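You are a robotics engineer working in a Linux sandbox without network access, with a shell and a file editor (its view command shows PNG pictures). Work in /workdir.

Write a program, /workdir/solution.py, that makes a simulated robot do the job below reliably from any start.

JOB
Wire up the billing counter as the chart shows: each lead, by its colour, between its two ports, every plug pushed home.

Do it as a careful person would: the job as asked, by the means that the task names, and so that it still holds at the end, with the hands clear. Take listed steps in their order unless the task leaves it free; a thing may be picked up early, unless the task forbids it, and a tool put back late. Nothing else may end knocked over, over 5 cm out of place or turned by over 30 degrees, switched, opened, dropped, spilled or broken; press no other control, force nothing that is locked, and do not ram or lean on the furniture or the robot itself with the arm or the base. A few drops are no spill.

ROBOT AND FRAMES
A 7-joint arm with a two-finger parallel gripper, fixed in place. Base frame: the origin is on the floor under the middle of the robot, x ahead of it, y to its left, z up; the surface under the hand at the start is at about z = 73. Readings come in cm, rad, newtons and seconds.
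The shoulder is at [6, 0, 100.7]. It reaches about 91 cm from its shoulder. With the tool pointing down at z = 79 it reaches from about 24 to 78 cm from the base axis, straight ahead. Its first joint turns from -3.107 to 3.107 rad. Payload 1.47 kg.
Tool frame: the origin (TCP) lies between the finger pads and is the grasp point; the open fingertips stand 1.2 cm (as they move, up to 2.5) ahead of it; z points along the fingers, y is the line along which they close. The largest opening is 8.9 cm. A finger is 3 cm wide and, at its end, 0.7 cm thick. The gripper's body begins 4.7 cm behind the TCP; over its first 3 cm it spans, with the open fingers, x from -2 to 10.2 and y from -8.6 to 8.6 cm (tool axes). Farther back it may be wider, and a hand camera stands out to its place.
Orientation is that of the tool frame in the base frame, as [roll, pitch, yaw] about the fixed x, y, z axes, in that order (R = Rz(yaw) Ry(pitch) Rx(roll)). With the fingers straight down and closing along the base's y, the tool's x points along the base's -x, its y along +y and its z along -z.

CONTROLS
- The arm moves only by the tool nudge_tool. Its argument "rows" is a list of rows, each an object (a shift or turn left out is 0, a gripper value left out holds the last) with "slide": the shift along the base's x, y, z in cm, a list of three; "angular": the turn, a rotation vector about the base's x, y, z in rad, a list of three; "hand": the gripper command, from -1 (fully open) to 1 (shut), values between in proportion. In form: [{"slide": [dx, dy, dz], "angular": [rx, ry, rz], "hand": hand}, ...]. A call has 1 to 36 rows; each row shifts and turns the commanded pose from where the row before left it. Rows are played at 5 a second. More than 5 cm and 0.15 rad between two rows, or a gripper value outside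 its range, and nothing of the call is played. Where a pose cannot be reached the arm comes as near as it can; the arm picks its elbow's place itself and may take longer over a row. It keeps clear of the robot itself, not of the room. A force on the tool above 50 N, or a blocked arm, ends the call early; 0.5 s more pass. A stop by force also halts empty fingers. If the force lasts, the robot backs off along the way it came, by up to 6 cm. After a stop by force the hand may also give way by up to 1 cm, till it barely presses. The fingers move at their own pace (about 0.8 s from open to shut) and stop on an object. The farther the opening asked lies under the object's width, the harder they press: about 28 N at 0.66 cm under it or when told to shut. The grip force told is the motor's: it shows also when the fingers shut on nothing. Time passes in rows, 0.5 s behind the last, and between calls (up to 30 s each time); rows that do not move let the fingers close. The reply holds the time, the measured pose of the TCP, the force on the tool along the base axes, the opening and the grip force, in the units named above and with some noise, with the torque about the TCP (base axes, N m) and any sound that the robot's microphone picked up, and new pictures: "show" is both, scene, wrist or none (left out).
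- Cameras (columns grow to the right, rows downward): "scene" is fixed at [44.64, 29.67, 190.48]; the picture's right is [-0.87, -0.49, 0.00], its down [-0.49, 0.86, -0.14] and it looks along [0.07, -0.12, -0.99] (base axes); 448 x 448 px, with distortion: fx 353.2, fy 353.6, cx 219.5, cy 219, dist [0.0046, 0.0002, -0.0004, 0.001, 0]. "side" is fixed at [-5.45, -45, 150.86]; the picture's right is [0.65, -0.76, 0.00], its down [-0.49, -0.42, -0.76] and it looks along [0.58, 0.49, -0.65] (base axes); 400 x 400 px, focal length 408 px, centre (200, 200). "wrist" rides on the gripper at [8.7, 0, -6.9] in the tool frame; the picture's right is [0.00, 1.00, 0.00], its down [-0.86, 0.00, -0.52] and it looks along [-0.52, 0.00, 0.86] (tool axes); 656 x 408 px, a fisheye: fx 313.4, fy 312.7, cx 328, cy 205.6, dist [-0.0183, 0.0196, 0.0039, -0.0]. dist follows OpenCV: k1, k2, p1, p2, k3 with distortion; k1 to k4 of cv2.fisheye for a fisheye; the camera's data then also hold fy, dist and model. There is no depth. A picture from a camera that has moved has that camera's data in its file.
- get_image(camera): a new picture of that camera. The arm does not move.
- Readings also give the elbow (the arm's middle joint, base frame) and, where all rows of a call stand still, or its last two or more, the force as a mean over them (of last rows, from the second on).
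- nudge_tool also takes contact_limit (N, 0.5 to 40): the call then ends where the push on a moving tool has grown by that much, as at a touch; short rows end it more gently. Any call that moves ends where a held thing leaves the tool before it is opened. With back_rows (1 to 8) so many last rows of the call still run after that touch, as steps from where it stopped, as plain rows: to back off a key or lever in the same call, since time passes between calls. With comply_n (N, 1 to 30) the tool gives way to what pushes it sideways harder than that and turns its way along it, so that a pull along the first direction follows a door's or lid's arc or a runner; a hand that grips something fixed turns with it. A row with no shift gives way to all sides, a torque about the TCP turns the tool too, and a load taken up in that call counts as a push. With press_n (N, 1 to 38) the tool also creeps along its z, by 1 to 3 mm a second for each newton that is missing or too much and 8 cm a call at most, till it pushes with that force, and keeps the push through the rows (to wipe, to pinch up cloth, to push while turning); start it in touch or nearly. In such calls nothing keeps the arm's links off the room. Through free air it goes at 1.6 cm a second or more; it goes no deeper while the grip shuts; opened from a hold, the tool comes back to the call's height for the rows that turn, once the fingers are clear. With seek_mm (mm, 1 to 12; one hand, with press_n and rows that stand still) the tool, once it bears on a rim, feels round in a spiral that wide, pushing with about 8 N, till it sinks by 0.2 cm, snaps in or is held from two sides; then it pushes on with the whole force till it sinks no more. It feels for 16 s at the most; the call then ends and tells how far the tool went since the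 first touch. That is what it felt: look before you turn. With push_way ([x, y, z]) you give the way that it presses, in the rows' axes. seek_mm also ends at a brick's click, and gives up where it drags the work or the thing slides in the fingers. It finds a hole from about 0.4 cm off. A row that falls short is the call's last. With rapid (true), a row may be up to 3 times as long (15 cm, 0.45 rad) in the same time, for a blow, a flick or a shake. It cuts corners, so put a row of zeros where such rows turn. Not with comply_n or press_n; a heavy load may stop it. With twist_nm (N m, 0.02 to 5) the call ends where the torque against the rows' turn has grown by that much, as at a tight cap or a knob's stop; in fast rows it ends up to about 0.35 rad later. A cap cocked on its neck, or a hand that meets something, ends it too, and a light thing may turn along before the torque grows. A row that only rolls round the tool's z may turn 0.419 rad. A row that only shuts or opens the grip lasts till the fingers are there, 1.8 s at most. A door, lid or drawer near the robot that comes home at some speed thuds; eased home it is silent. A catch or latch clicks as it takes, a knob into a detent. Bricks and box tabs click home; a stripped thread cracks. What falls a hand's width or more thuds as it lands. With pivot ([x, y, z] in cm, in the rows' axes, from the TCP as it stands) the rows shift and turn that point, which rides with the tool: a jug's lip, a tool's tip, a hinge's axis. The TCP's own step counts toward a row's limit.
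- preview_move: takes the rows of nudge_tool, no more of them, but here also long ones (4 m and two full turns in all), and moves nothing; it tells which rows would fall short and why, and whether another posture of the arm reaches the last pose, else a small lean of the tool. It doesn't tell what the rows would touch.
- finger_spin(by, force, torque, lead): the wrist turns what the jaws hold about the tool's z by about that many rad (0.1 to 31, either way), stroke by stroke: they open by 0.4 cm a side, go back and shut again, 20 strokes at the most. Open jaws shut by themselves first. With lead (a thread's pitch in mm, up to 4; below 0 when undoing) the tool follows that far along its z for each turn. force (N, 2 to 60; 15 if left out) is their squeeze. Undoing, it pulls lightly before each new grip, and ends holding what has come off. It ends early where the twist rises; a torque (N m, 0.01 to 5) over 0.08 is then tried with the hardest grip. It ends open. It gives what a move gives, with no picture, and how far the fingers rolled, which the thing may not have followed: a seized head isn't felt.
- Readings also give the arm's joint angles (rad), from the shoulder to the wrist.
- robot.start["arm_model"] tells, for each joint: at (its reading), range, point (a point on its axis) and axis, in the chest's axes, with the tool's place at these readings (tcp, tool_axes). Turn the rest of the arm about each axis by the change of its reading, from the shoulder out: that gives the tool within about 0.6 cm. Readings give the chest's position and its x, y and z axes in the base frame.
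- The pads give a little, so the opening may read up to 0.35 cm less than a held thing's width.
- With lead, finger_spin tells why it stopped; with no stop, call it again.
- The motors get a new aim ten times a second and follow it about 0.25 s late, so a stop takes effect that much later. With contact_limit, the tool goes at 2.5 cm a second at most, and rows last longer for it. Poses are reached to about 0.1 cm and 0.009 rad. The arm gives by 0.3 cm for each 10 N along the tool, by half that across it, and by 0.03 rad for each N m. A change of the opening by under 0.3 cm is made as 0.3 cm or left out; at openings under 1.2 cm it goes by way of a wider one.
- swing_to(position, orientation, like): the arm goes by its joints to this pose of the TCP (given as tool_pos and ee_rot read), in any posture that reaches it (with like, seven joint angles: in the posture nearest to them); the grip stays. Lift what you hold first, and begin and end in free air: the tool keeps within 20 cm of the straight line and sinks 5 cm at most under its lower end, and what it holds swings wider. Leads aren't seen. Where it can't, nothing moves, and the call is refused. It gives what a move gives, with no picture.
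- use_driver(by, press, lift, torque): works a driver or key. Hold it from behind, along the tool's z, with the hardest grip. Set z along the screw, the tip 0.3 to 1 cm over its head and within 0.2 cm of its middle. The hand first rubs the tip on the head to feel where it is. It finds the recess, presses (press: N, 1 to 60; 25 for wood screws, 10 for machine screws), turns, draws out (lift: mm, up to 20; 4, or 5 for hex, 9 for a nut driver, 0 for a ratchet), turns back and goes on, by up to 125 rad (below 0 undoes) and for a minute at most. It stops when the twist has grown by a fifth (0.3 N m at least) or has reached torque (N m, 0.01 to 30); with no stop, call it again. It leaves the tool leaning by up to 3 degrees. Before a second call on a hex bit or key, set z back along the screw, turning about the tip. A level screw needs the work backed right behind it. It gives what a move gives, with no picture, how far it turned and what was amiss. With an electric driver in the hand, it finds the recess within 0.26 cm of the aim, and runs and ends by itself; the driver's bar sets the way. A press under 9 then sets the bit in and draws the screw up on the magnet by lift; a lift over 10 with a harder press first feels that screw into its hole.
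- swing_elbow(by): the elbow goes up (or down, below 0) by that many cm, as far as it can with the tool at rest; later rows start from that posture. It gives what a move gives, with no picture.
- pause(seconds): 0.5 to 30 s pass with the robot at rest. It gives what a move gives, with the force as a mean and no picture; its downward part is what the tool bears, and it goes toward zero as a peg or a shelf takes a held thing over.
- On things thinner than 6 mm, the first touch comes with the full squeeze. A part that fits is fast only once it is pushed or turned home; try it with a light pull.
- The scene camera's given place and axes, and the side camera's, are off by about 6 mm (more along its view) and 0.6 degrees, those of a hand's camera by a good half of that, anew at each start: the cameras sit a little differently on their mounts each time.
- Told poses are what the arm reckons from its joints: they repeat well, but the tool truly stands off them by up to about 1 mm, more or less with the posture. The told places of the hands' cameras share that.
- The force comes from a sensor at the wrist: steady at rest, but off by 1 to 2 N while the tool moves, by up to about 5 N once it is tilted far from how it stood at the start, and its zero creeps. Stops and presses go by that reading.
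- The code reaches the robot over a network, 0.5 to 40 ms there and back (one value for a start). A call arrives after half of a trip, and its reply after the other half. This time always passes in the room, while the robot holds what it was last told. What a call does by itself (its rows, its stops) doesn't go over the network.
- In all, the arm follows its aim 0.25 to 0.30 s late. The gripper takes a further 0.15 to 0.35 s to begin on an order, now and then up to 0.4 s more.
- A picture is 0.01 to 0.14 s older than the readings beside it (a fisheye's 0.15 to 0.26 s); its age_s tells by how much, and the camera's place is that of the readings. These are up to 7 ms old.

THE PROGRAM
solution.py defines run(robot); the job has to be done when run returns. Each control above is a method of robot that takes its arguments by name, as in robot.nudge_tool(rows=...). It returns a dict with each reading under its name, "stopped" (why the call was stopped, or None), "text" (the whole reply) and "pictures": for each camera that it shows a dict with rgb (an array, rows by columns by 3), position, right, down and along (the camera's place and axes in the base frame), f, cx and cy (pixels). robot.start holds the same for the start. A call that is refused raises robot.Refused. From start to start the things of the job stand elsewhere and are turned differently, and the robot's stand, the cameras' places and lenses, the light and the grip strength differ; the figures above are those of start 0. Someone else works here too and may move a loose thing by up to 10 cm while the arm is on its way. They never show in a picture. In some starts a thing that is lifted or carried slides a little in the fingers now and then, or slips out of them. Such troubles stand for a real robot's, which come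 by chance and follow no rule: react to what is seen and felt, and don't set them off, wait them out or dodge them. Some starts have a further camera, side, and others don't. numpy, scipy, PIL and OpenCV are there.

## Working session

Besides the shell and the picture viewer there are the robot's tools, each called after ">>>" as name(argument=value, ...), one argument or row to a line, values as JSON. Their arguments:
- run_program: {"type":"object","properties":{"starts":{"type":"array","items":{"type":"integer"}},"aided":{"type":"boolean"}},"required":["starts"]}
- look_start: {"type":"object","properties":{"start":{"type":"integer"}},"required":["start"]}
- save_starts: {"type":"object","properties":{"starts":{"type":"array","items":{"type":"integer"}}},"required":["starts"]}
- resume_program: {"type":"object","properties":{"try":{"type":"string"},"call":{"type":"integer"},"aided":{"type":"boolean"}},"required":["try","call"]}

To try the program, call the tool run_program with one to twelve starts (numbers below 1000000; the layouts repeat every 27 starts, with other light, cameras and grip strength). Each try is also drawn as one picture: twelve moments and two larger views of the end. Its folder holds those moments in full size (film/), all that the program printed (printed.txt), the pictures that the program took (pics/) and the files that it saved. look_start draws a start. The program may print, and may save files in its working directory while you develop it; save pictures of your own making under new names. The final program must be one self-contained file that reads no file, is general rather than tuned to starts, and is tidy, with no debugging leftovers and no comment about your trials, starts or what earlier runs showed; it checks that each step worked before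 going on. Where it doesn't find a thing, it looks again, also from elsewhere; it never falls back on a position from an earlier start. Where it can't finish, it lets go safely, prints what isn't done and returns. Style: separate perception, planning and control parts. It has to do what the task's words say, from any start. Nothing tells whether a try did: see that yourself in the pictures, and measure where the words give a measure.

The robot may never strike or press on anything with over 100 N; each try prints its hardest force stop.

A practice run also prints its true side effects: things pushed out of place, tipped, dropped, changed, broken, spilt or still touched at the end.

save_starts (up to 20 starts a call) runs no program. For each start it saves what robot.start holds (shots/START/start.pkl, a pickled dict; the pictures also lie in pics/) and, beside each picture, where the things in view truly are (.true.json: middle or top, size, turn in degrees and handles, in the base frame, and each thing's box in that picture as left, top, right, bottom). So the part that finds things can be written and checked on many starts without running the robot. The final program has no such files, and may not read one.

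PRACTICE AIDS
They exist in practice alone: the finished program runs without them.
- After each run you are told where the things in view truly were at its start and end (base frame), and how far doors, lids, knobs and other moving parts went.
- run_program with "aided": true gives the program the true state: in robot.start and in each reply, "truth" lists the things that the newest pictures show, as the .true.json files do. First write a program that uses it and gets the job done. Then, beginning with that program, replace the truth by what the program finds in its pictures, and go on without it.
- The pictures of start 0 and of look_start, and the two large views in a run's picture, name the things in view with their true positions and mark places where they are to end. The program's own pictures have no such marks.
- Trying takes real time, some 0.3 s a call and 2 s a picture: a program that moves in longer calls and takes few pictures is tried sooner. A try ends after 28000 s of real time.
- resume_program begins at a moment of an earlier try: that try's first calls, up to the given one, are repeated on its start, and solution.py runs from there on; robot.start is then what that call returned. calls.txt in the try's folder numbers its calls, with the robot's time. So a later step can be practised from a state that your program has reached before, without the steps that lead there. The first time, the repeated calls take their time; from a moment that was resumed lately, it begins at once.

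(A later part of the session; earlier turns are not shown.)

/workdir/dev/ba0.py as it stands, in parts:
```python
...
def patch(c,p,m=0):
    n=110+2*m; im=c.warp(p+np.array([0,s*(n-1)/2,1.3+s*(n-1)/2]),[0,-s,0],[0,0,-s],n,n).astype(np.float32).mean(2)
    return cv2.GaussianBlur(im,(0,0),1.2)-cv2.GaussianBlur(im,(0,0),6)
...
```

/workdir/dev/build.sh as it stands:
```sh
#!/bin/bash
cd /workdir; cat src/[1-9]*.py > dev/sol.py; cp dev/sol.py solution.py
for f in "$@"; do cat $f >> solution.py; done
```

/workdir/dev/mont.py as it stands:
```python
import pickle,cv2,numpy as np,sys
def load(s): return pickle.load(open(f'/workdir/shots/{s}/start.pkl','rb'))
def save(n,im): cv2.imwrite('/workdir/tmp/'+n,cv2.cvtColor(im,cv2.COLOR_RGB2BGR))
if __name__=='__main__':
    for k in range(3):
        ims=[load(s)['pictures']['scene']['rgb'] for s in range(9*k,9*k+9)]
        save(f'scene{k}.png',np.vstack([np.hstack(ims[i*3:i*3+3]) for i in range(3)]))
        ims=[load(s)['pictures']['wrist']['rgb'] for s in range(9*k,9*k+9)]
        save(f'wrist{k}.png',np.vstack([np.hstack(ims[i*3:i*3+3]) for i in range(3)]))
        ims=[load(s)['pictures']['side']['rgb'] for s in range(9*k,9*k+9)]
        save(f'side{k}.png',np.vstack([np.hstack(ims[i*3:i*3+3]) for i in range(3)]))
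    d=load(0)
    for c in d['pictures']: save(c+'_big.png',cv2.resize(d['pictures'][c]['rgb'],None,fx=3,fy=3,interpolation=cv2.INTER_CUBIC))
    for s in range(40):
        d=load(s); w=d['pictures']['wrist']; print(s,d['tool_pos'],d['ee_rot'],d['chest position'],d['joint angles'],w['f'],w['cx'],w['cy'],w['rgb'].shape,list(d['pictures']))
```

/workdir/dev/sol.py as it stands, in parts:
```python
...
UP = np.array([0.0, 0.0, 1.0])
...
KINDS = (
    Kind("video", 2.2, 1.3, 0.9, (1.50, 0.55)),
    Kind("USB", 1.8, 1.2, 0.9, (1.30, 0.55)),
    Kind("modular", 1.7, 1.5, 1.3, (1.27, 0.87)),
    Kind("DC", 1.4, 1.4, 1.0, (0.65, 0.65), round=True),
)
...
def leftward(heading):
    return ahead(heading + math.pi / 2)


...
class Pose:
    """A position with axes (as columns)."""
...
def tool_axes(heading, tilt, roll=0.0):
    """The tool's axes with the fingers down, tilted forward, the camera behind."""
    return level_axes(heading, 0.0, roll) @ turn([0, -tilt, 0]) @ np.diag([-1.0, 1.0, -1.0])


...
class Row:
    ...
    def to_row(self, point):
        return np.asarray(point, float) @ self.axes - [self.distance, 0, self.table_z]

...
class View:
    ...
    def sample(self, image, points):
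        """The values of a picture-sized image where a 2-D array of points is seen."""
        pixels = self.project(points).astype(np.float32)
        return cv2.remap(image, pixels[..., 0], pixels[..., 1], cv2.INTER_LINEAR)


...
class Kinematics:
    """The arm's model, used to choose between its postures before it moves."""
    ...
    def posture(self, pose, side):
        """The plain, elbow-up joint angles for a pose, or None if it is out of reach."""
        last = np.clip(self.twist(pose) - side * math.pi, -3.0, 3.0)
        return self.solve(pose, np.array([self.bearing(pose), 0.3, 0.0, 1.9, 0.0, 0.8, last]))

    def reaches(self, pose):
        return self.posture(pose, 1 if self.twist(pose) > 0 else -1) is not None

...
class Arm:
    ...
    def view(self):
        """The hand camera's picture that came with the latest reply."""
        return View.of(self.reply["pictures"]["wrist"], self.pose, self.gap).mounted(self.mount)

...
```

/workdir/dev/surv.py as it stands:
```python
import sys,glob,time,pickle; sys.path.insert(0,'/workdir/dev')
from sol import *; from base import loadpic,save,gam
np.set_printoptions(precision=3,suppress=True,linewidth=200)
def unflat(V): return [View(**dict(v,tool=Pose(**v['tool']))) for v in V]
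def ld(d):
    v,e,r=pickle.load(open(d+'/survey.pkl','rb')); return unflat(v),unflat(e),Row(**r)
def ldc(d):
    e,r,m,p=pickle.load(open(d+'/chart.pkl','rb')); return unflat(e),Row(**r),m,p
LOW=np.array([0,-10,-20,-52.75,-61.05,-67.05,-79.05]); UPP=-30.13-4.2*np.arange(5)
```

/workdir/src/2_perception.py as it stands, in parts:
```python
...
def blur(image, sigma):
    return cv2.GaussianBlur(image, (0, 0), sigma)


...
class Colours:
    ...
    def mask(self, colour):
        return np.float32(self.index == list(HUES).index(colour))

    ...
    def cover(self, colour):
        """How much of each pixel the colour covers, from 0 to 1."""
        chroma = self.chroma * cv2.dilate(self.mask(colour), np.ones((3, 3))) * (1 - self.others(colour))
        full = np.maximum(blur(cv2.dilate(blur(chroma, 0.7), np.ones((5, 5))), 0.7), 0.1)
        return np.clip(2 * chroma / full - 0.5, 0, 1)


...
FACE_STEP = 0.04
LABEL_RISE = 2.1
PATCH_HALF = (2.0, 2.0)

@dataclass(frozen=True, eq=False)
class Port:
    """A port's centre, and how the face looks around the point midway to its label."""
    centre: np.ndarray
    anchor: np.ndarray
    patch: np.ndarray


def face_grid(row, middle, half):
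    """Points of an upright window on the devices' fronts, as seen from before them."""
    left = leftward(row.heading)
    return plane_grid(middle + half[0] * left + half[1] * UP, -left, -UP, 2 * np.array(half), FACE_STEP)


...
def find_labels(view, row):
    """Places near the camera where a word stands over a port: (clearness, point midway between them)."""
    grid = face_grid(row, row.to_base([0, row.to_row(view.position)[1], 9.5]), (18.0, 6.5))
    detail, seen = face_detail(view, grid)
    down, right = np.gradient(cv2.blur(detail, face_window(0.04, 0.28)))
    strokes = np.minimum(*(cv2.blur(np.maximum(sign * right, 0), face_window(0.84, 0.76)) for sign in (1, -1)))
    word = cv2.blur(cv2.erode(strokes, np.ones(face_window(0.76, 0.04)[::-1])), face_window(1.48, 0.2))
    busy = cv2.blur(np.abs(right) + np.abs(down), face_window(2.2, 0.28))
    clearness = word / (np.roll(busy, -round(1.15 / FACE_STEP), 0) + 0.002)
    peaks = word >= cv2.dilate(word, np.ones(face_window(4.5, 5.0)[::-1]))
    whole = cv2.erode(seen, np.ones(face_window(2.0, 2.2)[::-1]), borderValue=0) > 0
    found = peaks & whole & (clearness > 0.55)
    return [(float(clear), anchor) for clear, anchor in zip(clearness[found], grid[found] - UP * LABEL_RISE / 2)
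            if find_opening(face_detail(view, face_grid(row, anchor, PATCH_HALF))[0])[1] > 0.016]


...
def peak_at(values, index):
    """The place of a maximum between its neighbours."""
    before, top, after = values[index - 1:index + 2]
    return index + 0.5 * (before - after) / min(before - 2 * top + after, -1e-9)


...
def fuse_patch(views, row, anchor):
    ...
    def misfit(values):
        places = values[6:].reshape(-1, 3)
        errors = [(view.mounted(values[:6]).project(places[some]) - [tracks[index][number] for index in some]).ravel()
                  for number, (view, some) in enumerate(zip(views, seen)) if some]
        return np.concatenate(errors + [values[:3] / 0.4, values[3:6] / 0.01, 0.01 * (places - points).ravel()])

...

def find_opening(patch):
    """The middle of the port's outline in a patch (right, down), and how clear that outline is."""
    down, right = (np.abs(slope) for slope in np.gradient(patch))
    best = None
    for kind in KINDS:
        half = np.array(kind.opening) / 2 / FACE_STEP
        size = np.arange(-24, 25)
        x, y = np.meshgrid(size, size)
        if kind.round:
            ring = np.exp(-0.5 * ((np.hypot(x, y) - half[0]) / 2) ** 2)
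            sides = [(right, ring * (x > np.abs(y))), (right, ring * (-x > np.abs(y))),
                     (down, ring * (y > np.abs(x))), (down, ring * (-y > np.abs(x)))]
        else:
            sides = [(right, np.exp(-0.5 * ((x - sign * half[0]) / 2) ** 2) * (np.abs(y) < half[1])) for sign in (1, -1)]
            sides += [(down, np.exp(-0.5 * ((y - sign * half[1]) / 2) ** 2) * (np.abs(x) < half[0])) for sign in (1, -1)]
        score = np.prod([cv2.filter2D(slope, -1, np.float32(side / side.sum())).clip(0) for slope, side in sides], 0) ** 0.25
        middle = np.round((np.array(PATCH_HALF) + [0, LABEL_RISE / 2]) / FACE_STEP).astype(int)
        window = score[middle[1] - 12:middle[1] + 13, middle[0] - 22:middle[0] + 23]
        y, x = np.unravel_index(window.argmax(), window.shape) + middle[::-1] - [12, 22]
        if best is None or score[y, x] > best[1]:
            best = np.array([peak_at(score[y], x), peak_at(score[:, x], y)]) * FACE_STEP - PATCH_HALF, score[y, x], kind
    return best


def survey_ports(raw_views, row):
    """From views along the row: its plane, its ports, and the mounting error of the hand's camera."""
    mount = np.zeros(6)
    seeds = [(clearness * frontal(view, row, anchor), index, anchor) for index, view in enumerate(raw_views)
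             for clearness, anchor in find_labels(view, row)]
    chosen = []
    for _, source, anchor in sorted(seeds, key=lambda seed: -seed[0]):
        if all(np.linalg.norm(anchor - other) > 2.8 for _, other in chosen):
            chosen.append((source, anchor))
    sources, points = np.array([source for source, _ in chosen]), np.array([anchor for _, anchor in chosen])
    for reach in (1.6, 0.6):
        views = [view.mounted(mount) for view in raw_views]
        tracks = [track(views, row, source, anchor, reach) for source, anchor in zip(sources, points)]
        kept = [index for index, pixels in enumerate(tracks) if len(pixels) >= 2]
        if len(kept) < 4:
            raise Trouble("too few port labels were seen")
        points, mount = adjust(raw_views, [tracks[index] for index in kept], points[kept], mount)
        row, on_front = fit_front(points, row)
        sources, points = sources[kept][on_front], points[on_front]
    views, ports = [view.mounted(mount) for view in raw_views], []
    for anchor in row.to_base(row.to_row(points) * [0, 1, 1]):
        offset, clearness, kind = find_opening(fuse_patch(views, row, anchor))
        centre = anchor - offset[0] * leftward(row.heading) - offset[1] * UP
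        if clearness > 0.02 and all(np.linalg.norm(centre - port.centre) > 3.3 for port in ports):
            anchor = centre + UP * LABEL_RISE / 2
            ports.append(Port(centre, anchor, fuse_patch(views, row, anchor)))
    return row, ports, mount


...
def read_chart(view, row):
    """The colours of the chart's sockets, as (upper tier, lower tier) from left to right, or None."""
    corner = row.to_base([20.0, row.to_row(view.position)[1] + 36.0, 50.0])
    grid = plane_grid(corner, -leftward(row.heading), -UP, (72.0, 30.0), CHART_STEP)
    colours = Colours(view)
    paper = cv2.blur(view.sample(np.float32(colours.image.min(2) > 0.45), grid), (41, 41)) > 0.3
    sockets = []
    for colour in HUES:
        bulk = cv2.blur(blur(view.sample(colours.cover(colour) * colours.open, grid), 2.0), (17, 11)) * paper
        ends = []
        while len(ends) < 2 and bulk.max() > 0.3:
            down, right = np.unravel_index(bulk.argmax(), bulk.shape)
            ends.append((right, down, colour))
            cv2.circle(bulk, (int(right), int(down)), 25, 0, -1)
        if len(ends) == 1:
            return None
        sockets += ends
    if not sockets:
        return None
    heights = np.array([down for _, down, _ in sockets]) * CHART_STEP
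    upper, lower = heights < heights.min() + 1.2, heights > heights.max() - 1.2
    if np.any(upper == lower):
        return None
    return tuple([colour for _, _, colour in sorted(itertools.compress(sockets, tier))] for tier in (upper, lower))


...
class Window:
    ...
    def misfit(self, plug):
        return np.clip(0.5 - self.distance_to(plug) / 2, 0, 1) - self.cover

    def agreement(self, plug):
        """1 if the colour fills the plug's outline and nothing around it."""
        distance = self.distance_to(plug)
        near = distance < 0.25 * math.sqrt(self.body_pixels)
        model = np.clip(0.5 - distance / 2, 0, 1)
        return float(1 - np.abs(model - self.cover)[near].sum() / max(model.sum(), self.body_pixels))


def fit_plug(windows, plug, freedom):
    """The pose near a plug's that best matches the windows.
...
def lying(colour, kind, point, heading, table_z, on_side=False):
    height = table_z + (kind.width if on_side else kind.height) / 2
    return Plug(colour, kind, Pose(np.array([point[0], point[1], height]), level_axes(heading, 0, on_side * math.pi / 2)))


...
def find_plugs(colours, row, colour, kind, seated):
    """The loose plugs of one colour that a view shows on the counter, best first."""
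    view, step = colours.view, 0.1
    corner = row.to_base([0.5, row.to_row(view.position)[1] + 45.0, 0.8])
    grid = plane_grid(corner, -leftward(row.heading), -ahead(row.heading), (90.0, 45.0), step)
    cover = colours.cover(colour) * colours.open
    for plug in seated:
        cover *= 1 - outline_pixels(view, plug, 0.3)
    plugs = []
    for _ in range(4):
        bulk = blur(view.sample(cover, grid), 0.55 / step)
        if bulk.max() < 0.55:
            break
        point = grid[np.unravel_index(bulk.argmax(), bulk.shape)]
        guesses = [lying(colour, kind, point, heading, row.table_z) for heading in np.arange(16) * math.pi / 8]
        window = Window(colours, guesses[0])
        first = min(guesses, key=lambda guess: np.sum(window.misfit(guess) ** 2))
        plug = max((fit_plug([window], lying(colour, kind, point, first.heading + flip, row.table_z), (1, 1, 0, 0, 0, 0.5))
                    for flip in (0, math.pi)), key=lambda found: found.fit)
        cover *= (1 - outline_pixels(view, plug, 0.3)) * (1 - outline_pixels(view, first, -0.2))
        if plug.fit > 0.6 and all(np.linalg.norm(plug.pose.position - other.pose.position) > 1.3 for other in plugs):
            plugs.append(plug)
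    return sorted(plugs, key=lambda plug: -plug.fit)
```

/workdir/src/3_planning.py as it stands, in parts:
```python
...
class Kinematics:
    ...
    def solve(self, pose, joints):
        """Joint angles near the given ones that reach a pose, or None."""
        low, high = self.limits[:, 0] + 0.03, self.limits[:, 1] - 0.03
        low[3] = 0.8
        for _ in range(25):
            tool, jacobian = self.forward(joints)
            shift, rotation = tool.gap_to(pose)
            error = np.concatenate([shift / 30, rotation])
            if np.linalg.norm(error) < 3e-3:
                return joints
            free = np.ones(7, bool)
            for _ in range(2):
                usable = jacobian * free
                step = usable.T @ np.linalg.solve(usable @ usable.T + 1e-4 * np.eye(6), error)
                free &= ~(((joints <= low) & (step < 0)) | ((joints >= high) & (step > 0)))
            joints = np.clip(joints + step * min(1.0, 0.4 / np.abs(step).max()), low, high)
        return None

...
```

View /workdir/tmp/s.png

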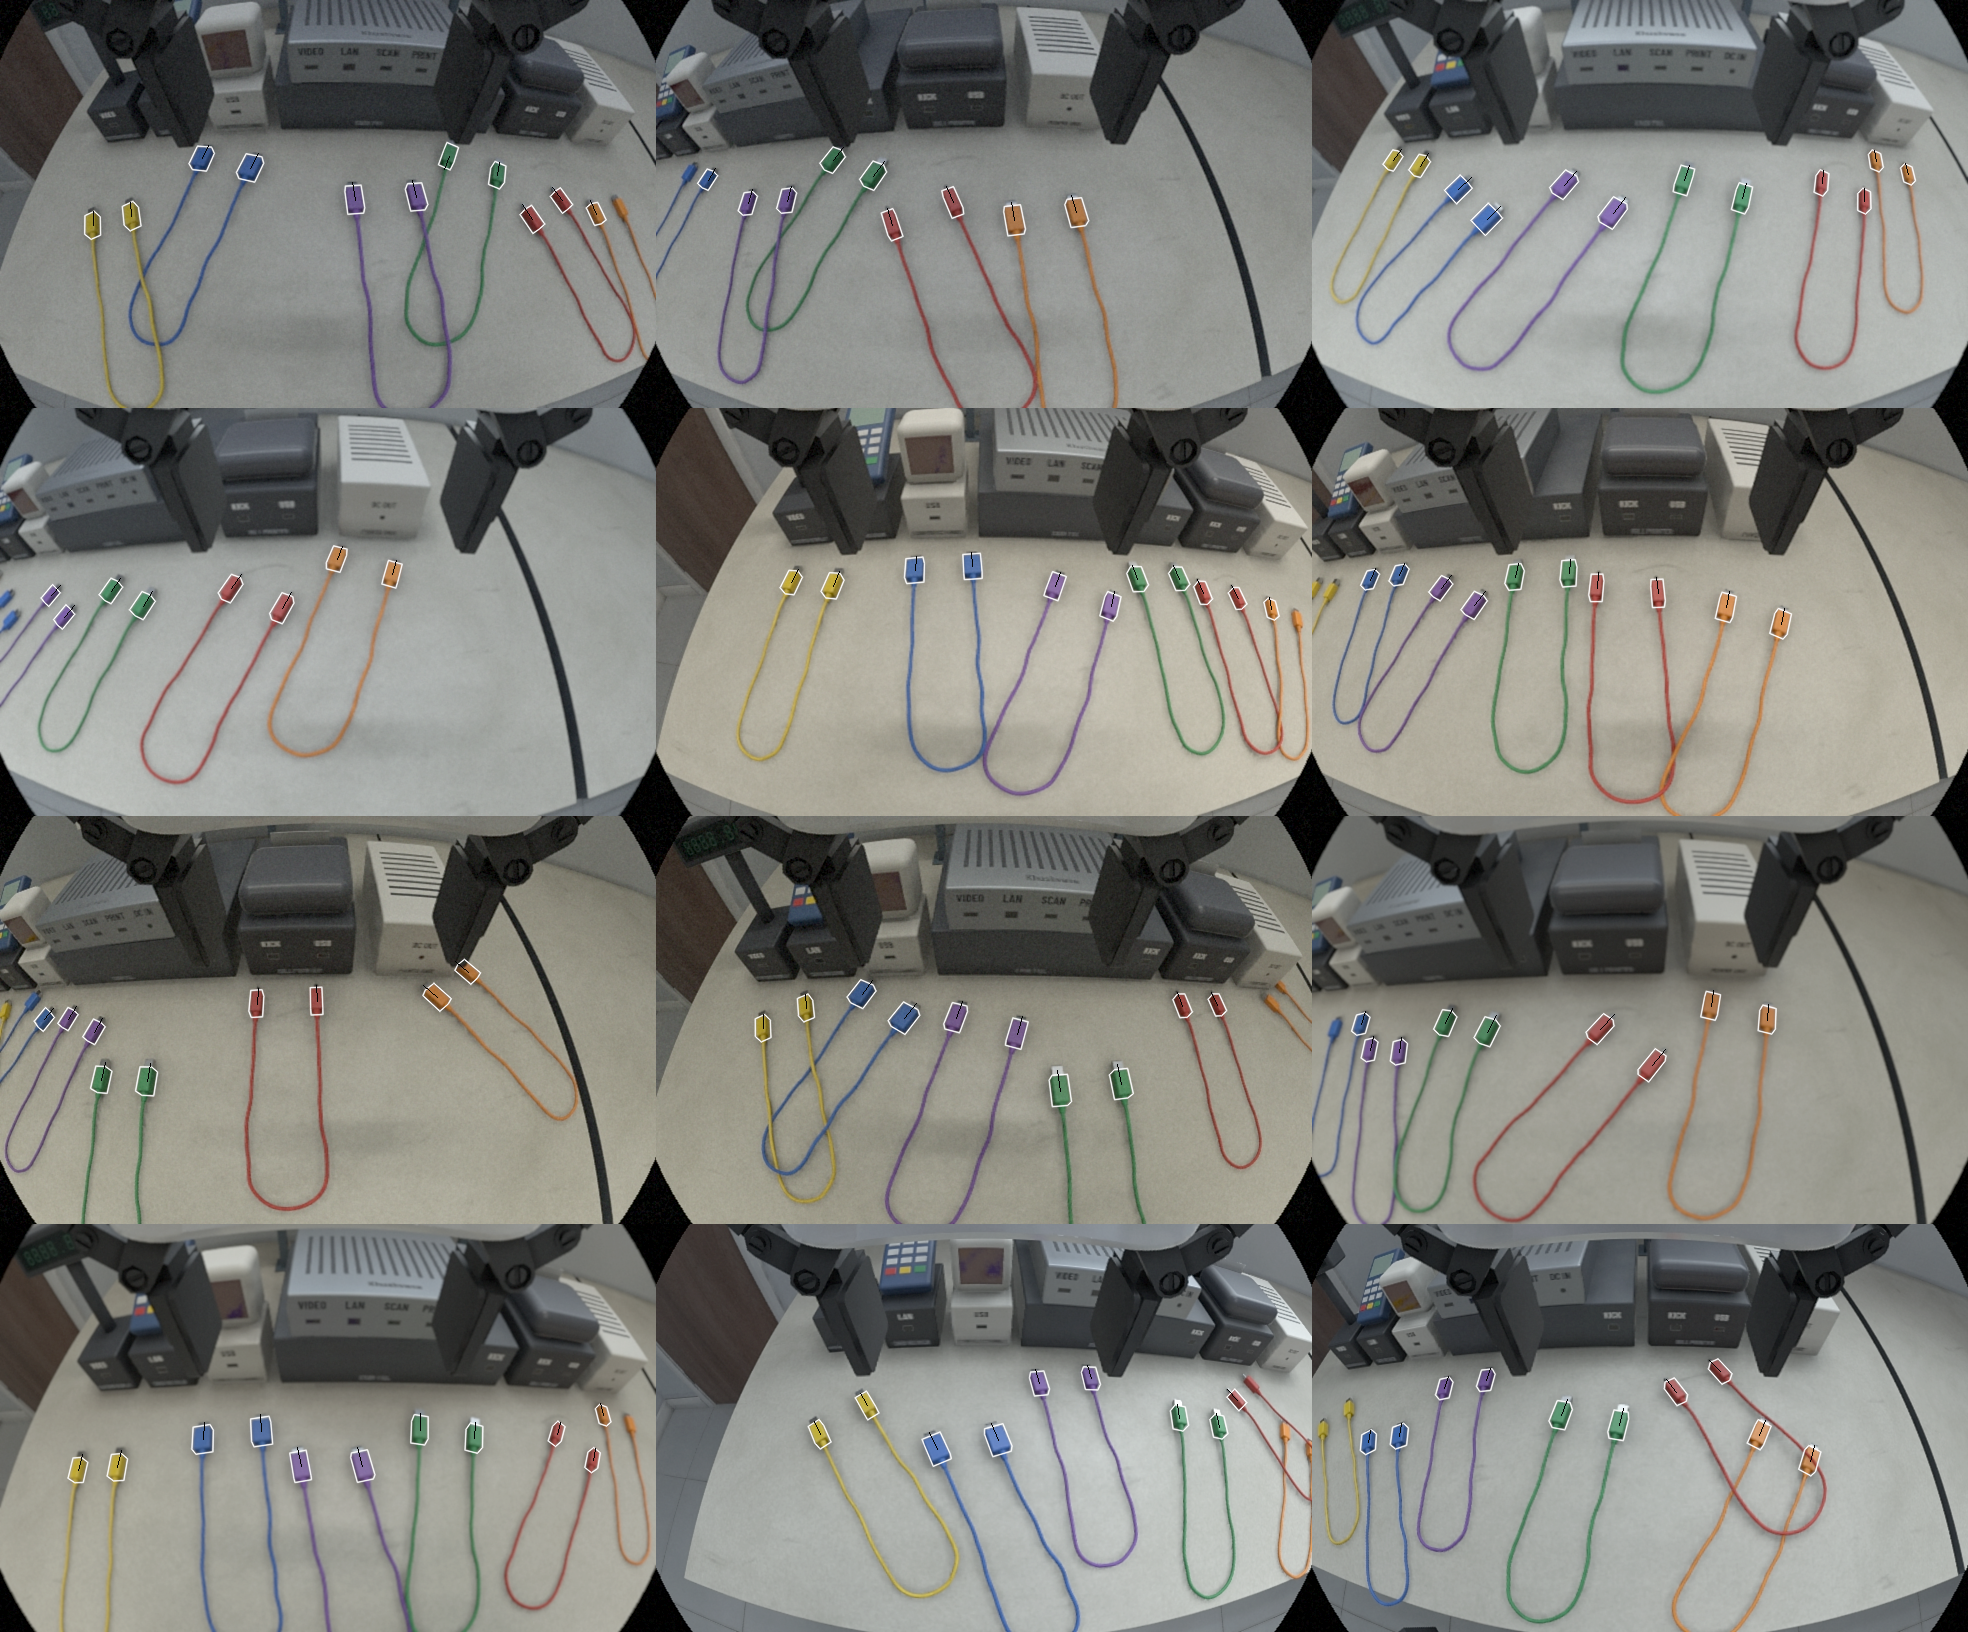

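```bash
cd /workdir; python - <<'E'
s=open('src/2_perception.py').read()
s=s.replace('''        bulk = cv2.blur(blur(view.sample(colours.cover(colour) * colours.open, grid), 2.0), (17, 11)) * paper
        ends = []
        while len(ends) < 2 and bulk.max() > 0.3:
''','''        strength = colours.chroma * colours.mask(colour) * colours.open
        bulk = cv2.blur(view.sample(strength, grid), (17, 11)) * paper
        least, ends = max(0.05, 0.6 * bulk.max()), []
        while len(ends) < 2 and bulk.max() > least:
''')
s=s.replace('''        plug = max((fit_plug([window], lying(colour, kind, point, first.heading + flip, row.table_z), (1, 1, 0, 0, 0, 0.5))
                    for flip in (0, math.pi)), key=lambda found: found.fit)
''','''        plug = min((fit_plug([window], lying(colour, kind, point, first.heading + flip, row.table_z), (1, 1, 0, 0, 0, 0.5))
                    for flip in (0, math.pi)), key=window.cost)
''')
s=s.replace("first = min(guesses, key=lambda guess: np.sum(window.misfit(guess) ** 2))","first = min(guesses, key=window.cost)")
s=s.replace('''    def agreement(self, plug):''','''    def cost(self, plug):
        return float(np.sum(self.misfit(plug) ** 2)) / self.body_pixels

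    def agreement(self, plug):''')
open('src/2_perception.py','w').write(s)
E
bash dev/build.sh; cd dev; python t_plug.py | cut -c1-100; cat > t_reach.py <<'E'
from surv import *
from mont import load
M=Kinematics(load(0))
for h in (3,6.3):
  for b in (45,60):
    o=[]
    for tilt in (0,10,15,20,25,30):
        r=60
        while M.reaches(Pose(np.array([6+r*math.cos(math.radians(b)),r*math.sin(math.radians(b)),73+h]),tool_axes(0,math.radians(tilt)))): r+=0.5
        o.append(r)
    print(h,b,o)
for r in (25,30,35,40,45):
    print(r,[ (None if q is None else q.round(2)[[3,4,5]].tolist()) for q in (M.posture(Pose(np.array([6+r*math.cos(a),r*math.sin(a),76]),tool_axes(0,t)),1) for t in (0.0,0.17) for a in (0.15,0.6))])
E
python t_reach.py
```

```text
0 True 20 fit [0.8  0.81 0.81] mean [-0.   -0.04  0.13] max [0.09 0.14 1.09] 2.7
1 True 20 fit [0.75 0.76 0.77] mean [-0.01  0.14  0.16] max [0.07 0.2  1.72] 2.8
2 True 21 fit [0.74 0.77 0.78] mean [ 0.03 -0.01  0.11] max [0.09 0.08 1.36] 2.9
3 True 19 fit [0.79 0.79 0.8 ] mean [-0.05  0.03  0.29] max [0.1  0.09 1.2 ] 2.5
4 True 20 fit [0.75 0.77 0.77] mean [ 0.04 -0.09  0.25] max [0.09 0.18 1.48] 3.1
5 True 19 fit [0.8  0.8  0.81] mean [-0.02 -0.09 -0.17] max [0.11 0.22 2.6 ] 3.0
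6 True 20 fit [0.66 0.8  0.8 ] mean [ 0.12  0.07 -0.  ] max [0.18 0.21 1.15] 2.8
7 True 20 fit [0.77 0.79 0.8 ] mean [0.15 0.05 0.07] max [0.22 0.14 1.38] 2.8
8 True 20 fit [0.72 0.77 0.79] mean [ 0.17 -0.05  0.5 ] max [0.25 0.15 1.53] 2.7
9 True 20 fit [0.73 0.75 0.78] mean [-0.04 -0.1   0.21] max [0.21 0.2  1.5 ] 3.0
10 True 20 fit [0.78 0.8  0.81] mean [-0.09 -0.08 -0.2 ] max [0.19 0.22 0.62] 2.5
11 True 23 fit [0.73 0.79 0.8 ] mean [-0.03 -0.06  0.64] max [0.13 0.17 1.48] 2.8
3 45 [71.5, 74.5, 76.0, 77.0, 78.0, 79.0]
3 60 [71.5, 73.5, 74.5, 75.5, 76.0, 76.5]
6.3 45 [71.5, 74.5, 76.0, 77.0, 78.0, 79.5]
6.3 60 [71.5, 73.5, 74.5, 75.5, 76.0, 77.0]
25 [[3.02, -0.0, 0.34], [3.02, -0.0, 0.34], [3.13, -0.6, 0.1], [3.12, -0.4, 0.15]]
30 [[2.85, -0.0, 0.35], [2.85, -0.0, 0.35], [2.98, -0.19, 0.08], [2.94, -0.53, 0.16]]
35 [[2.68, -0.0, 0.38], [2.68, -0.0, 0.38], [2.82, -0.17, 0.12], [2.78, -0.47, 0.2]]
40 [[2.51, -0.0, 0.44], [2.51, -0.0, 0.44], [2.65, -0.11, 0.17], [2.61, -0.35, 0.24]]
45 [[2.32, -0.0, 0.5], [2.32, -0.0, 0.5], [2.47, -0.08, 0.23], [2.44, -0.25, 0.3]]
```

```bash
cd /workdir; python - <<'E'
s=open('src/3_planning.py').read()
s=s.replace("low[3] = 0.8","low[3] = 0.7")
open('src/3_planning.py','w').write(s)

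s=open('src/2_perception.py').read()
a=s.index("@dataclass(frozen=True, eq=False)\nclass Port"); b=s.index("def face_grid")
s=s[:a]+'''@dataclass(frozen=True, eq=False)
class Port:
    """A port's centre, the look of it and its label, and how well each kind's outline fits it."""
    centre: np.ndarray
    patch: np.ndarray
    outlines: np.ndarray

    @property
    def anchor(self):
        return self.centre + UP * LABEL_RISE / 2


'''+s[b:]
a=s.index("def find_opening"); b=s.index("def survey_ports")
s=s[:a]+'''def outline_sides(kind, frame):
    """Filters for the four sides of a port's outline, each with the axis across it."""
    half = (np.array(kind.opening) / 2 + frame) / FACE_STEP
    x, y = np.meshgrid(np.arange(-26, 27), np.arange(-26, 27))
    for axis, across, lengthwise in ((0, x, y), (1, y, x)):
        for sign in (1, -1):
            if kind.round:
                side = np.exp(-(np.hypot(x, y) - half[0]) ** 2 / 8) * (sign * across > np.abs(lengthwise))
            else:
                side = np.exp(-(sign * across - half[axis]) ** 2 / 8) * (np.abs(lengthwise) < half[1 - axis])
            yield axis, np.float32(side / side.sum())


def find_opening(patch):
    """The middle of the port in a patch, as (right, down), and how clearly each kind's outline shows."""
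    slopes = [np.abs(slope) for slope in np.gradient(patch)[::-1]]
    framed = np.mean(patch[:len(patch) // 2] ** 3) > 0
    scores = np.array([np.prod([cv2.filter2D(slopes[axis], -1, side).clip(0) for axis, side in
                                outline_sides(kind, 0.1 * framed)], 0) ** 0.25 for kind in KINDS])
    right, down = np.round((np.array(PATCH_HALF) + [0, LABEL_RISE / 2]) / FACE_STEP).astype(int)
    window = scores[:, down - 12:down + 13, right - 22:right + 23]
    best, y, x = np.add(np.unravel_index(window.argmax(), window.shape), [0, down - 12, right - 22])
    middle = np.array([peak_at(scores[best, y], x), peak_at(scores[best, :, x], y)]) * FACE_STEP - PATCH_HALF
    return middle, scores[:, y, x]


'''+s[b:]
s=s.replace("PATCH_HALF))[0])[1] > 0.016]","PATCH_HALF))[0])[1].max() > 0.016]")
a=s.index("        offset, clearness, kind = find_opening"); b=s.index("    return row, ports, mount")
s=s[:a]+'''        offset, outlines = find_opening(fuse_patch(views, row, anchor))
        centre = anchor - offset[0] * leftward(row.heading) - offset[1] * UP
        if outlines.max() > 0.02 and all(np.linalg.norm(centre - port.centre) > 3.3 for port in ports):
            ports.append(Port(centre, fuse_patch(views, row, centre + UP * LABEL_RISE / 2), outlines))
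'''+s[b:]
open('src/2_perception.py','w').write(s)
E
bash dev/build.sh; cd dev; cat > t_kind.py <<'E'
from surv import *
for s in range(12):
    d=f'/workdir/runs/012_start{s}'
    V,_,r0=ld(d); r,ports,m=survey_ports(V,r0)
    ports.sort(key=lambda p:(r.to_row(p.centre)[2]>7,-r.to_row(p.centre)[1]))
    print(s,' '.join(f"{KINDS[p.outlines.argmax()].name[:3]}{np.sort(p.outlines)[-1]/np.sort(p.outlines)[-2]:.2f}" for p in ports))
    L=np.array([r.to_row(p.centre) for p in ports]); o=L[-1,1]-UPP[-1]; ref=np.r_[LOW,UPP]+o
    print('    y',np.array([y-ref[np.abs(ref-y).argmin()] for y in L[:,1]]).round(2),'z',L[:,2].round(2))
E
python t_kind.py
```

```text
0 vid1.07 mod1.11 USB1.19 USB1.05 mod1.04 USB1.20 DC3.71 vid1.18 mod1.60 USB1.25 USB1.20 DC3.54
    y [-0.02 -0.01 -0.03 -0.08 -0.   -0.01 -0.02  0.01  0.01 -0.01  0.02  0.  ] z [ 4.09  4.06  4.05  4.04  4.06  4.05  4.05 10.44 10.44 10.43 10.43 10.43]
1 USB1.18 USB1.09 mod1.09 USB1.16 DC3.41 vid1.18 mod1.47 USB1.31 USB1.31 DC3.11
    y [-0.11  0.04 -0.    0.02  0.01 -0.03 -0.01 -0.02 -0.01 -0.  ] z [ 4.11  4.07  3.94  4.08  4.08 10.48 10.48 10.47 10.47 10.46]
2 vid1.04 mod1.09 USB1.17 USB1.16 mod1.09 USB1.20 vid1.17 mod1.47 USB1.19 USB1.22 DC3.56
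    y [ 0.01 -0.   -0.03  0.03  0.02  0.03  0.02  0.01  0.02  0.01  0.  ] z [ 3.96  3.94  3.97  3.97  4.    3.99 10.39 10.38 10.39 10.39 10.39]
3 vid1.06 mod1.05 USB1.15 USB1.06 USB1.02 USB1.23 DC3.35 vid1.17 mod1.58 USB1.31 USB1.21 DC3.75
    y [-0.04 -0.05 -0.06  0.02  0.04  0.02  0.02 -0.01 -0.01 -0.   -0.01  0.  ] z [ 4.03  4.03  4.04  4.03  4.04  4.05  4.02 10.45 10.45 10.4  10.43 10.44]
4 vid1.20 mod1.03 USB1.19 USB1.17 mod1.05 USB1.12 DC3.55 vid1.11 mod1.42 USB1.31 USB1.20 DC3.50
    y [-0.1  -0.03 -0.04 -0.08  0.02  0.01 -0.02  0.01  0.01  0.   -0.   -0.  ] z [ 4.11  4.    4.04  4.04  4.01  4.03  4.02 10.44 10.44 10.41 10.43 10.44]
5 vid1.08 mod1.07 USB1.14 mod1.05 mod1.10 USB1.15 DC3.43 vid1.21 mod1.52 USB1.21 USB1.22 DC3.81
    y [-0.01 -0.01 -0.01 -0.   -0.   -0.01 -0.03 -0.   -0.01 -0.01 -0.   -0.  ] z [ 4.01  4.03  4.02  4.02  4.01  4.01  3.99 10.41 10.41 10.41 10.42 10.41]
6 vid1.07 mod1.09 USB1.15 mod1.02 mod1.10 USB1.25 DC3.17 vid1.17 mod1.58 USB1.29 USB1.24 DC3.69
    y [-0.03 -0.03 -0.05  0.    0.01  0.02  0.03 -0.03 -0.   -0.01 -0.    0.  ] z [ 4.13  4.11  4.11  4.1   4.12  4.12  4.11 10.53 10.52 10.51 10.51 10.51]
7 vid1.03 mod1.06 USB1.17 USB1.09 mod1.06 USB1.23 vid1.17 mod1.46 USB1.23 USB1.22 DC3.59
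    y [ 0.01 -0.01 -0.   -0.04  0.05  0.05  0.03  0.02  0.04  0.01 -0.  ] z [ 4.1   4.09  4.08  4.12  4.12  4.1  10.48 10.47 10.48 10.49 10.5 ]
8 vid1.06 mod1.11 USB1.16 USB1.04 mod1.08 USB1.21 vid1.20 mod1.53 USB1.21 USB1.23 DC3.72
    y [-0.01 -0.03 -0.04 -0.03 -0.   -0.02 -0.01 -0.01  0.    0.   -0.  ] z [ 4.12  4.1   4.09  4.08  4.1   4.1  10.5  10.48 10.48 10.49 10.49]
9 vid1.09 mod1.11 USB1.21 USB1.15 USB1.07 USB1.07 vid1.11 mod1.30 USB1.23 USB1.24 DC3.43
    y [ 0.    0.   -0.04  0.09  0.01  0.02 -0.   -0.01 -0.   -0.01 -0.  ] z [ 4.04  3.9   4.02  3.99  4.01  4.04 10.44 10.41 10.41 10.41 10.41]
10 vid1.03 mod1.04 USB1.14 USB1.03 mod1.05 USB1.24 DC3.42 vid1.21 mod1.60 USB1.33 USB1.32 DC3.37
    y [-0.07 -0.05 -0.02  0.04  0.04  0.08  0.07  0.01  0.    0.01  0.02  0.  ] z [ 4.07  4.07  4.04  4.04  4.04  4.04  4.03 10.44 10.45 10.46 10.46 10.44]
11 vid1.06 mod1.09 USB1.18 USB1.10 mod1.04 USB1.19 vid1.11 mod1.38 USB1.25 USB1.28 DC3.61
    y [-0.04 -0.02 -0.03 -0.02  0.05  0.05  0.01 -0.    0.   -0.01  0.  ] z [ 4.01  3.96  4.02  4.05  4.05  4.06 10.44 10.43 10.45 10.46 10.45]
```

```bash
cd /workdir; ls; ls dev src runs; cat dev/build.sh; cat src/1_geometry.py
```

```text
dev
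pics
runs
shots
solution.py
src
start0
tmp
dev:
__pycache__
ba0.py
base.py
build.sh
col.py
fing.py
front.py
mont.py
plugview.py
sheet.py
sol.py
surv.py
t_chart.py
t_kind.py
t_lab.py
t_plug.py
t_reach.py
t_row.py
t_surv0.py
tail_survey.py
top.py
truth.py

runs:
003_start0
004_start0
005_start0
006_start0
007_start0
008_start0
009_start0
010_start0
011_start1
011_start5
011_start8
012_start0
012_start1
012_start10
012_start11
012_start2
012_start3
012_start4
012_start5
012_start6
012_start7
012_start8
012_start9

src:
1_geometry.py
2_perception.py
3_planning.py
4_control.py
#!/bin/bash
cd /workdir; cat src/[1-9]*.py > dev/sol.py; cp dev/sol.py solution.py
for f in "$@"; do cat $f >> solution.py; done
"""Wire up the billing counter as its chart shows.

Lengths are in cm, angles in rad and forces in N.  The file has five parts:
geometry, perception, planning, control and the job itself.
"""
import itertools
import math
from dataclasses import dataclass, field, replace

import cv2
import numpy as np
from scipy import ndimage
from scipy.optimize import least_squares, linear_sum_assignment
from scipy.spatial import cKDTree
from scipy.spatial.transform import Rotation

# =============================================================================
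# Geometry: frames, cameras and the shapes of the hand and the plugs
# =============================================================================

UP = np.array([0.0, 0.0, 1.0])
NOMINAL_TABLE_Z = 73.0
FULL_GAP = 8.9
FINGER_HALF_WIDTH = 1.5
BODY_LENGTH = 3.0
BOOT_LENGTH = 1.0
CORD_RADIUS = 0.2


class Trouble(Exception):
    """A step did not work; the message says which."""


@dataclass(frozen=True)
class Kind:
    """A type of connector: its plug's body and nose, and its port's opening."""
    name: str
    width: float
    height: float
    nose: float
    opening: tuple
    round: bool = False


KINDS = (
    Kind("video", 2.2, 1.3, 0.9, (1.50, 0.55)),
    Kind("USB", 1.8, 1.2, 0.9, (1.30, 0.55)),
    Kind("modular", 1.7, 1.5, 1.3, (1.27, 0.87)),
    Kind("DC", 1.4, 1.4, 1.0, (0.65, 0.65), round=True),
)


def wrap(angle):
    return (angle + math.pi) % (2 * math.pi) - math.pi


def turn(rotation_vector):
    return cv2.Rodrigues(np.asarray(rotation_vector, float))[0]


def ahead(heading):
    return np.array([math.cos(heading), math.sin(heading), 0.0])


def leftward(heading):
    return ahead(heading + math.pi / 2)


def heading_of(vector):
    return math.atan2(vector[1], vector[0])


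def level_axes(heading, pitch=0.0, roll=0.0):
    """Axes (forward, left, up) of a thing; a positive pitch lifts its front."""
    return turn(UP * heading) @ turn([0, -pitch, 0]) @ turn([roll, 0, 0])


@dataclass(frozen=True, eq=False)
class Pose:
    """A position with axes (as columns)."""
    position: np.ndarray
    axes: np.ndarray

    def place(self, points):
        return np.asarray(points, float) @ self.axes.T + self.position

    def local(self, points):
        return (np.asarray(points, float) - self.position) @ self.axes

    def then(self, other):
        return Pose(self.place(other.position), self.axes @ other.axes)

    def inverse(self):
        return Pose(self.local([0, 0, 0]), self.axes.T)

    def shifted(self, by):
        return Pose(self.position + by, self.axes)

    def gap_to(self, other):
        """The shift and the turn, about the base's axes, that lead to another pose."""
        return other.position - self.position, Rotation.from_matrix(other.axes @ self.axes.T).as_rotvec()


def along(start, poses, step, step_turn=0.13):
    """Evenly spaced poses on straight lines from start through the given ones."""
    path = []
    for pose in poses:
        shift, rotation = start.gap_to(pose)
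        count = max(1, math.ceil(np.linalg.norm(shift) / step), math.ceil(np.linalg.norm(rotation) / step_turn))
        path += [Pose(start.position + shift * part, turn(rotation * part) @ start.axes)
                 for part in np.arange(1, count + 1) / count]
        start = pose
    return path


def tool_axes(heading, tilt, roll=0.0):
    """The tool's axes with the fingers down, tilted forward, the camera behind."""
    return level_axes(heading, 0.0, roll) @ turn([0, -tilt, 0]) @ np.diag([-1.0, 1.0, -1.0])


def fingertip_depth(gap):
    """How far the fingertips stand ahead of the TCP; the fingers ride on links."""
    return math.sqrt(5.5 ** 2 - (gap / 2 - 0.9) ** 2) - 2.99


def finger_boxes(gap):
    """Boxes (low corner, high corner) in the tool frame that hold both fingers."""
    tip, half = fingertip_depth(gap), gap / 2
    boxes = []
    for width, near, far, top, foot in ((1.5, 0.0, 0.6, 1.8, 0.0), (1.5, 0.0, 1.25, 4.0, 1.8),
                                        (1.8, 0.3, 1.9, 5.4, 4.1), (1.5, 0.3, 3.4, 7.5, 5.4)):
        boxes.append(([-width, half + near, tip - top], [width, half + far, tip - foot]))
        boxes.append(([-width, -half - far, tip - top], [width, -half - near, tip - foot]))
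    return np.array(boxes)


def box_points(low, high, spacing):
    """A grid of points that fills a box, its faces included."""
    axes = [np.linspace(a, b, int((b - a) / spacing) + 2) for a, b in zip(low, high)]
    return np.stack(np.meshgrid(*axes), -1).reshape(-1, 3)


@dataclass(frozen=True)
class Row:
    """The plane of the devices' fronts.  Its coordinates are (into it, left, height)."""
    heading: float
    distance: float
    table_z: float = NOMINAL_TABLE_Z

    @property
    def axes(self):
        return level_axes(self.heading)

    def to_base(self, point):
        return (np.asarray(point, float) + [self.distance, 0, self.table_z]) @ self.axes.T

    def to_row(self, point):
        return np.asarray(point, float) @ self.axes - [self.distance, 0, self.table_z]

    def tool_pose(self, point, tilt=0.0, heading=0.0, roll=0.0):
        return Pose(self.to_base(point), tool_axes(self.heading + heading, tilt, roll))


@dataclass(frozen=True)
class View:
    """A picture with its camera and, for the hand's camera, the state of the hand."""
    rgb: np.ndarray
    position: np.ndarray
    axes: np.ndarray
    focal: np.ndarray
    centre: np.ndarray
    distortion: np.ndarray
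    fisheye: bool
    tool: Pose = None
    gap: float = None

    @classmethod
    def of(cls, picture, tool=None, gap=None):
        axes = np.column_stack([picture["right"], picture["down"], picture["along"]])
        return cls(picture["rgb"], np.array(picture["position"], float),
                   Rotation.from_matrix(axes).as_matrix(),
                   np.array([picture["f"], picture.get("fy", picture["f"])]),
                   np.array([picture["cx"], picture["cy"]]),
                   np.array(picture.get("dist", np.zeros(5)), float),
                   picture.get("model") == "fisheye", tool, gap)

    def mounted(self, error):
        """The view with its camera shifted and turned by error, in its own axes."""
        return replace(self, position=self.position + self.axes @ error[:3],
                       axes=self.axes @ turn(error[3:]))

    def _stretch(self, square):
        k = self.distortion
        if self.fisheye:
            return 1 + square * (k[0] + square * (k[1] + square * (k[2] + square * k[3])))
        return 1 + square * (k[0] + square * k[1])

    def project(self, points):
        local = (np.asarray(points, float) - self.position) @ self.axes
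        side = np.hypot(local[..., 0], local[..., 1]) + 1e-9
        angle = np.minimum(np.arctan2(side, local[..., 2]), 1.5)
        radius = angle if self.fisheye else np.tan(angle)
        scale = radius * self._stretch(radius ** 2) / side
        return local[..., :2] * scale[..., None] * self.focal + self.centre

    def rays(self, pixels):
        flat = (np.asarray(pixels, float) - self.centre) / self.focal
        seen = np.linalg.norm(flat, axis=-1) + 1e-9
        radius = seen
        for _ in range(6):
            radius = seen / self._stretch(radius ** 2)
        angle = radius if self.fisheye else np.arctan(radius)
        across = flat * (np.sin(angle) / seen)[..., None]
        return np.concatenate([across, np.cos(angle)[..., None]], -1) @ self.axes.T

    def at_height(self, pixels, z):
        rays = self.rays(pixels)
        return self.position + rays * ((z - self.position[2]) / np.minimum(rays[..., 2], -1e-3))[..., None]

    def sample(self, image, points):
        """The values of a picture-sized image where a 2-D array of points is seen."""
        pixels = self.project(points).astype(np.float32)
        return cv2.remap(image, pixels[..., 0], pixels[..., 1], cv2.INTER_LINEAR)


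def plane_grid(origin, right, down, size, step):
    """Points of a plane, as rows by columns, from its top left corner."""
    columns, rows = (np.arange(round(length / step) + 1) * step for length in size)
    return origin + rows[:, None, None] * down + columns[None, :, None] * right
```

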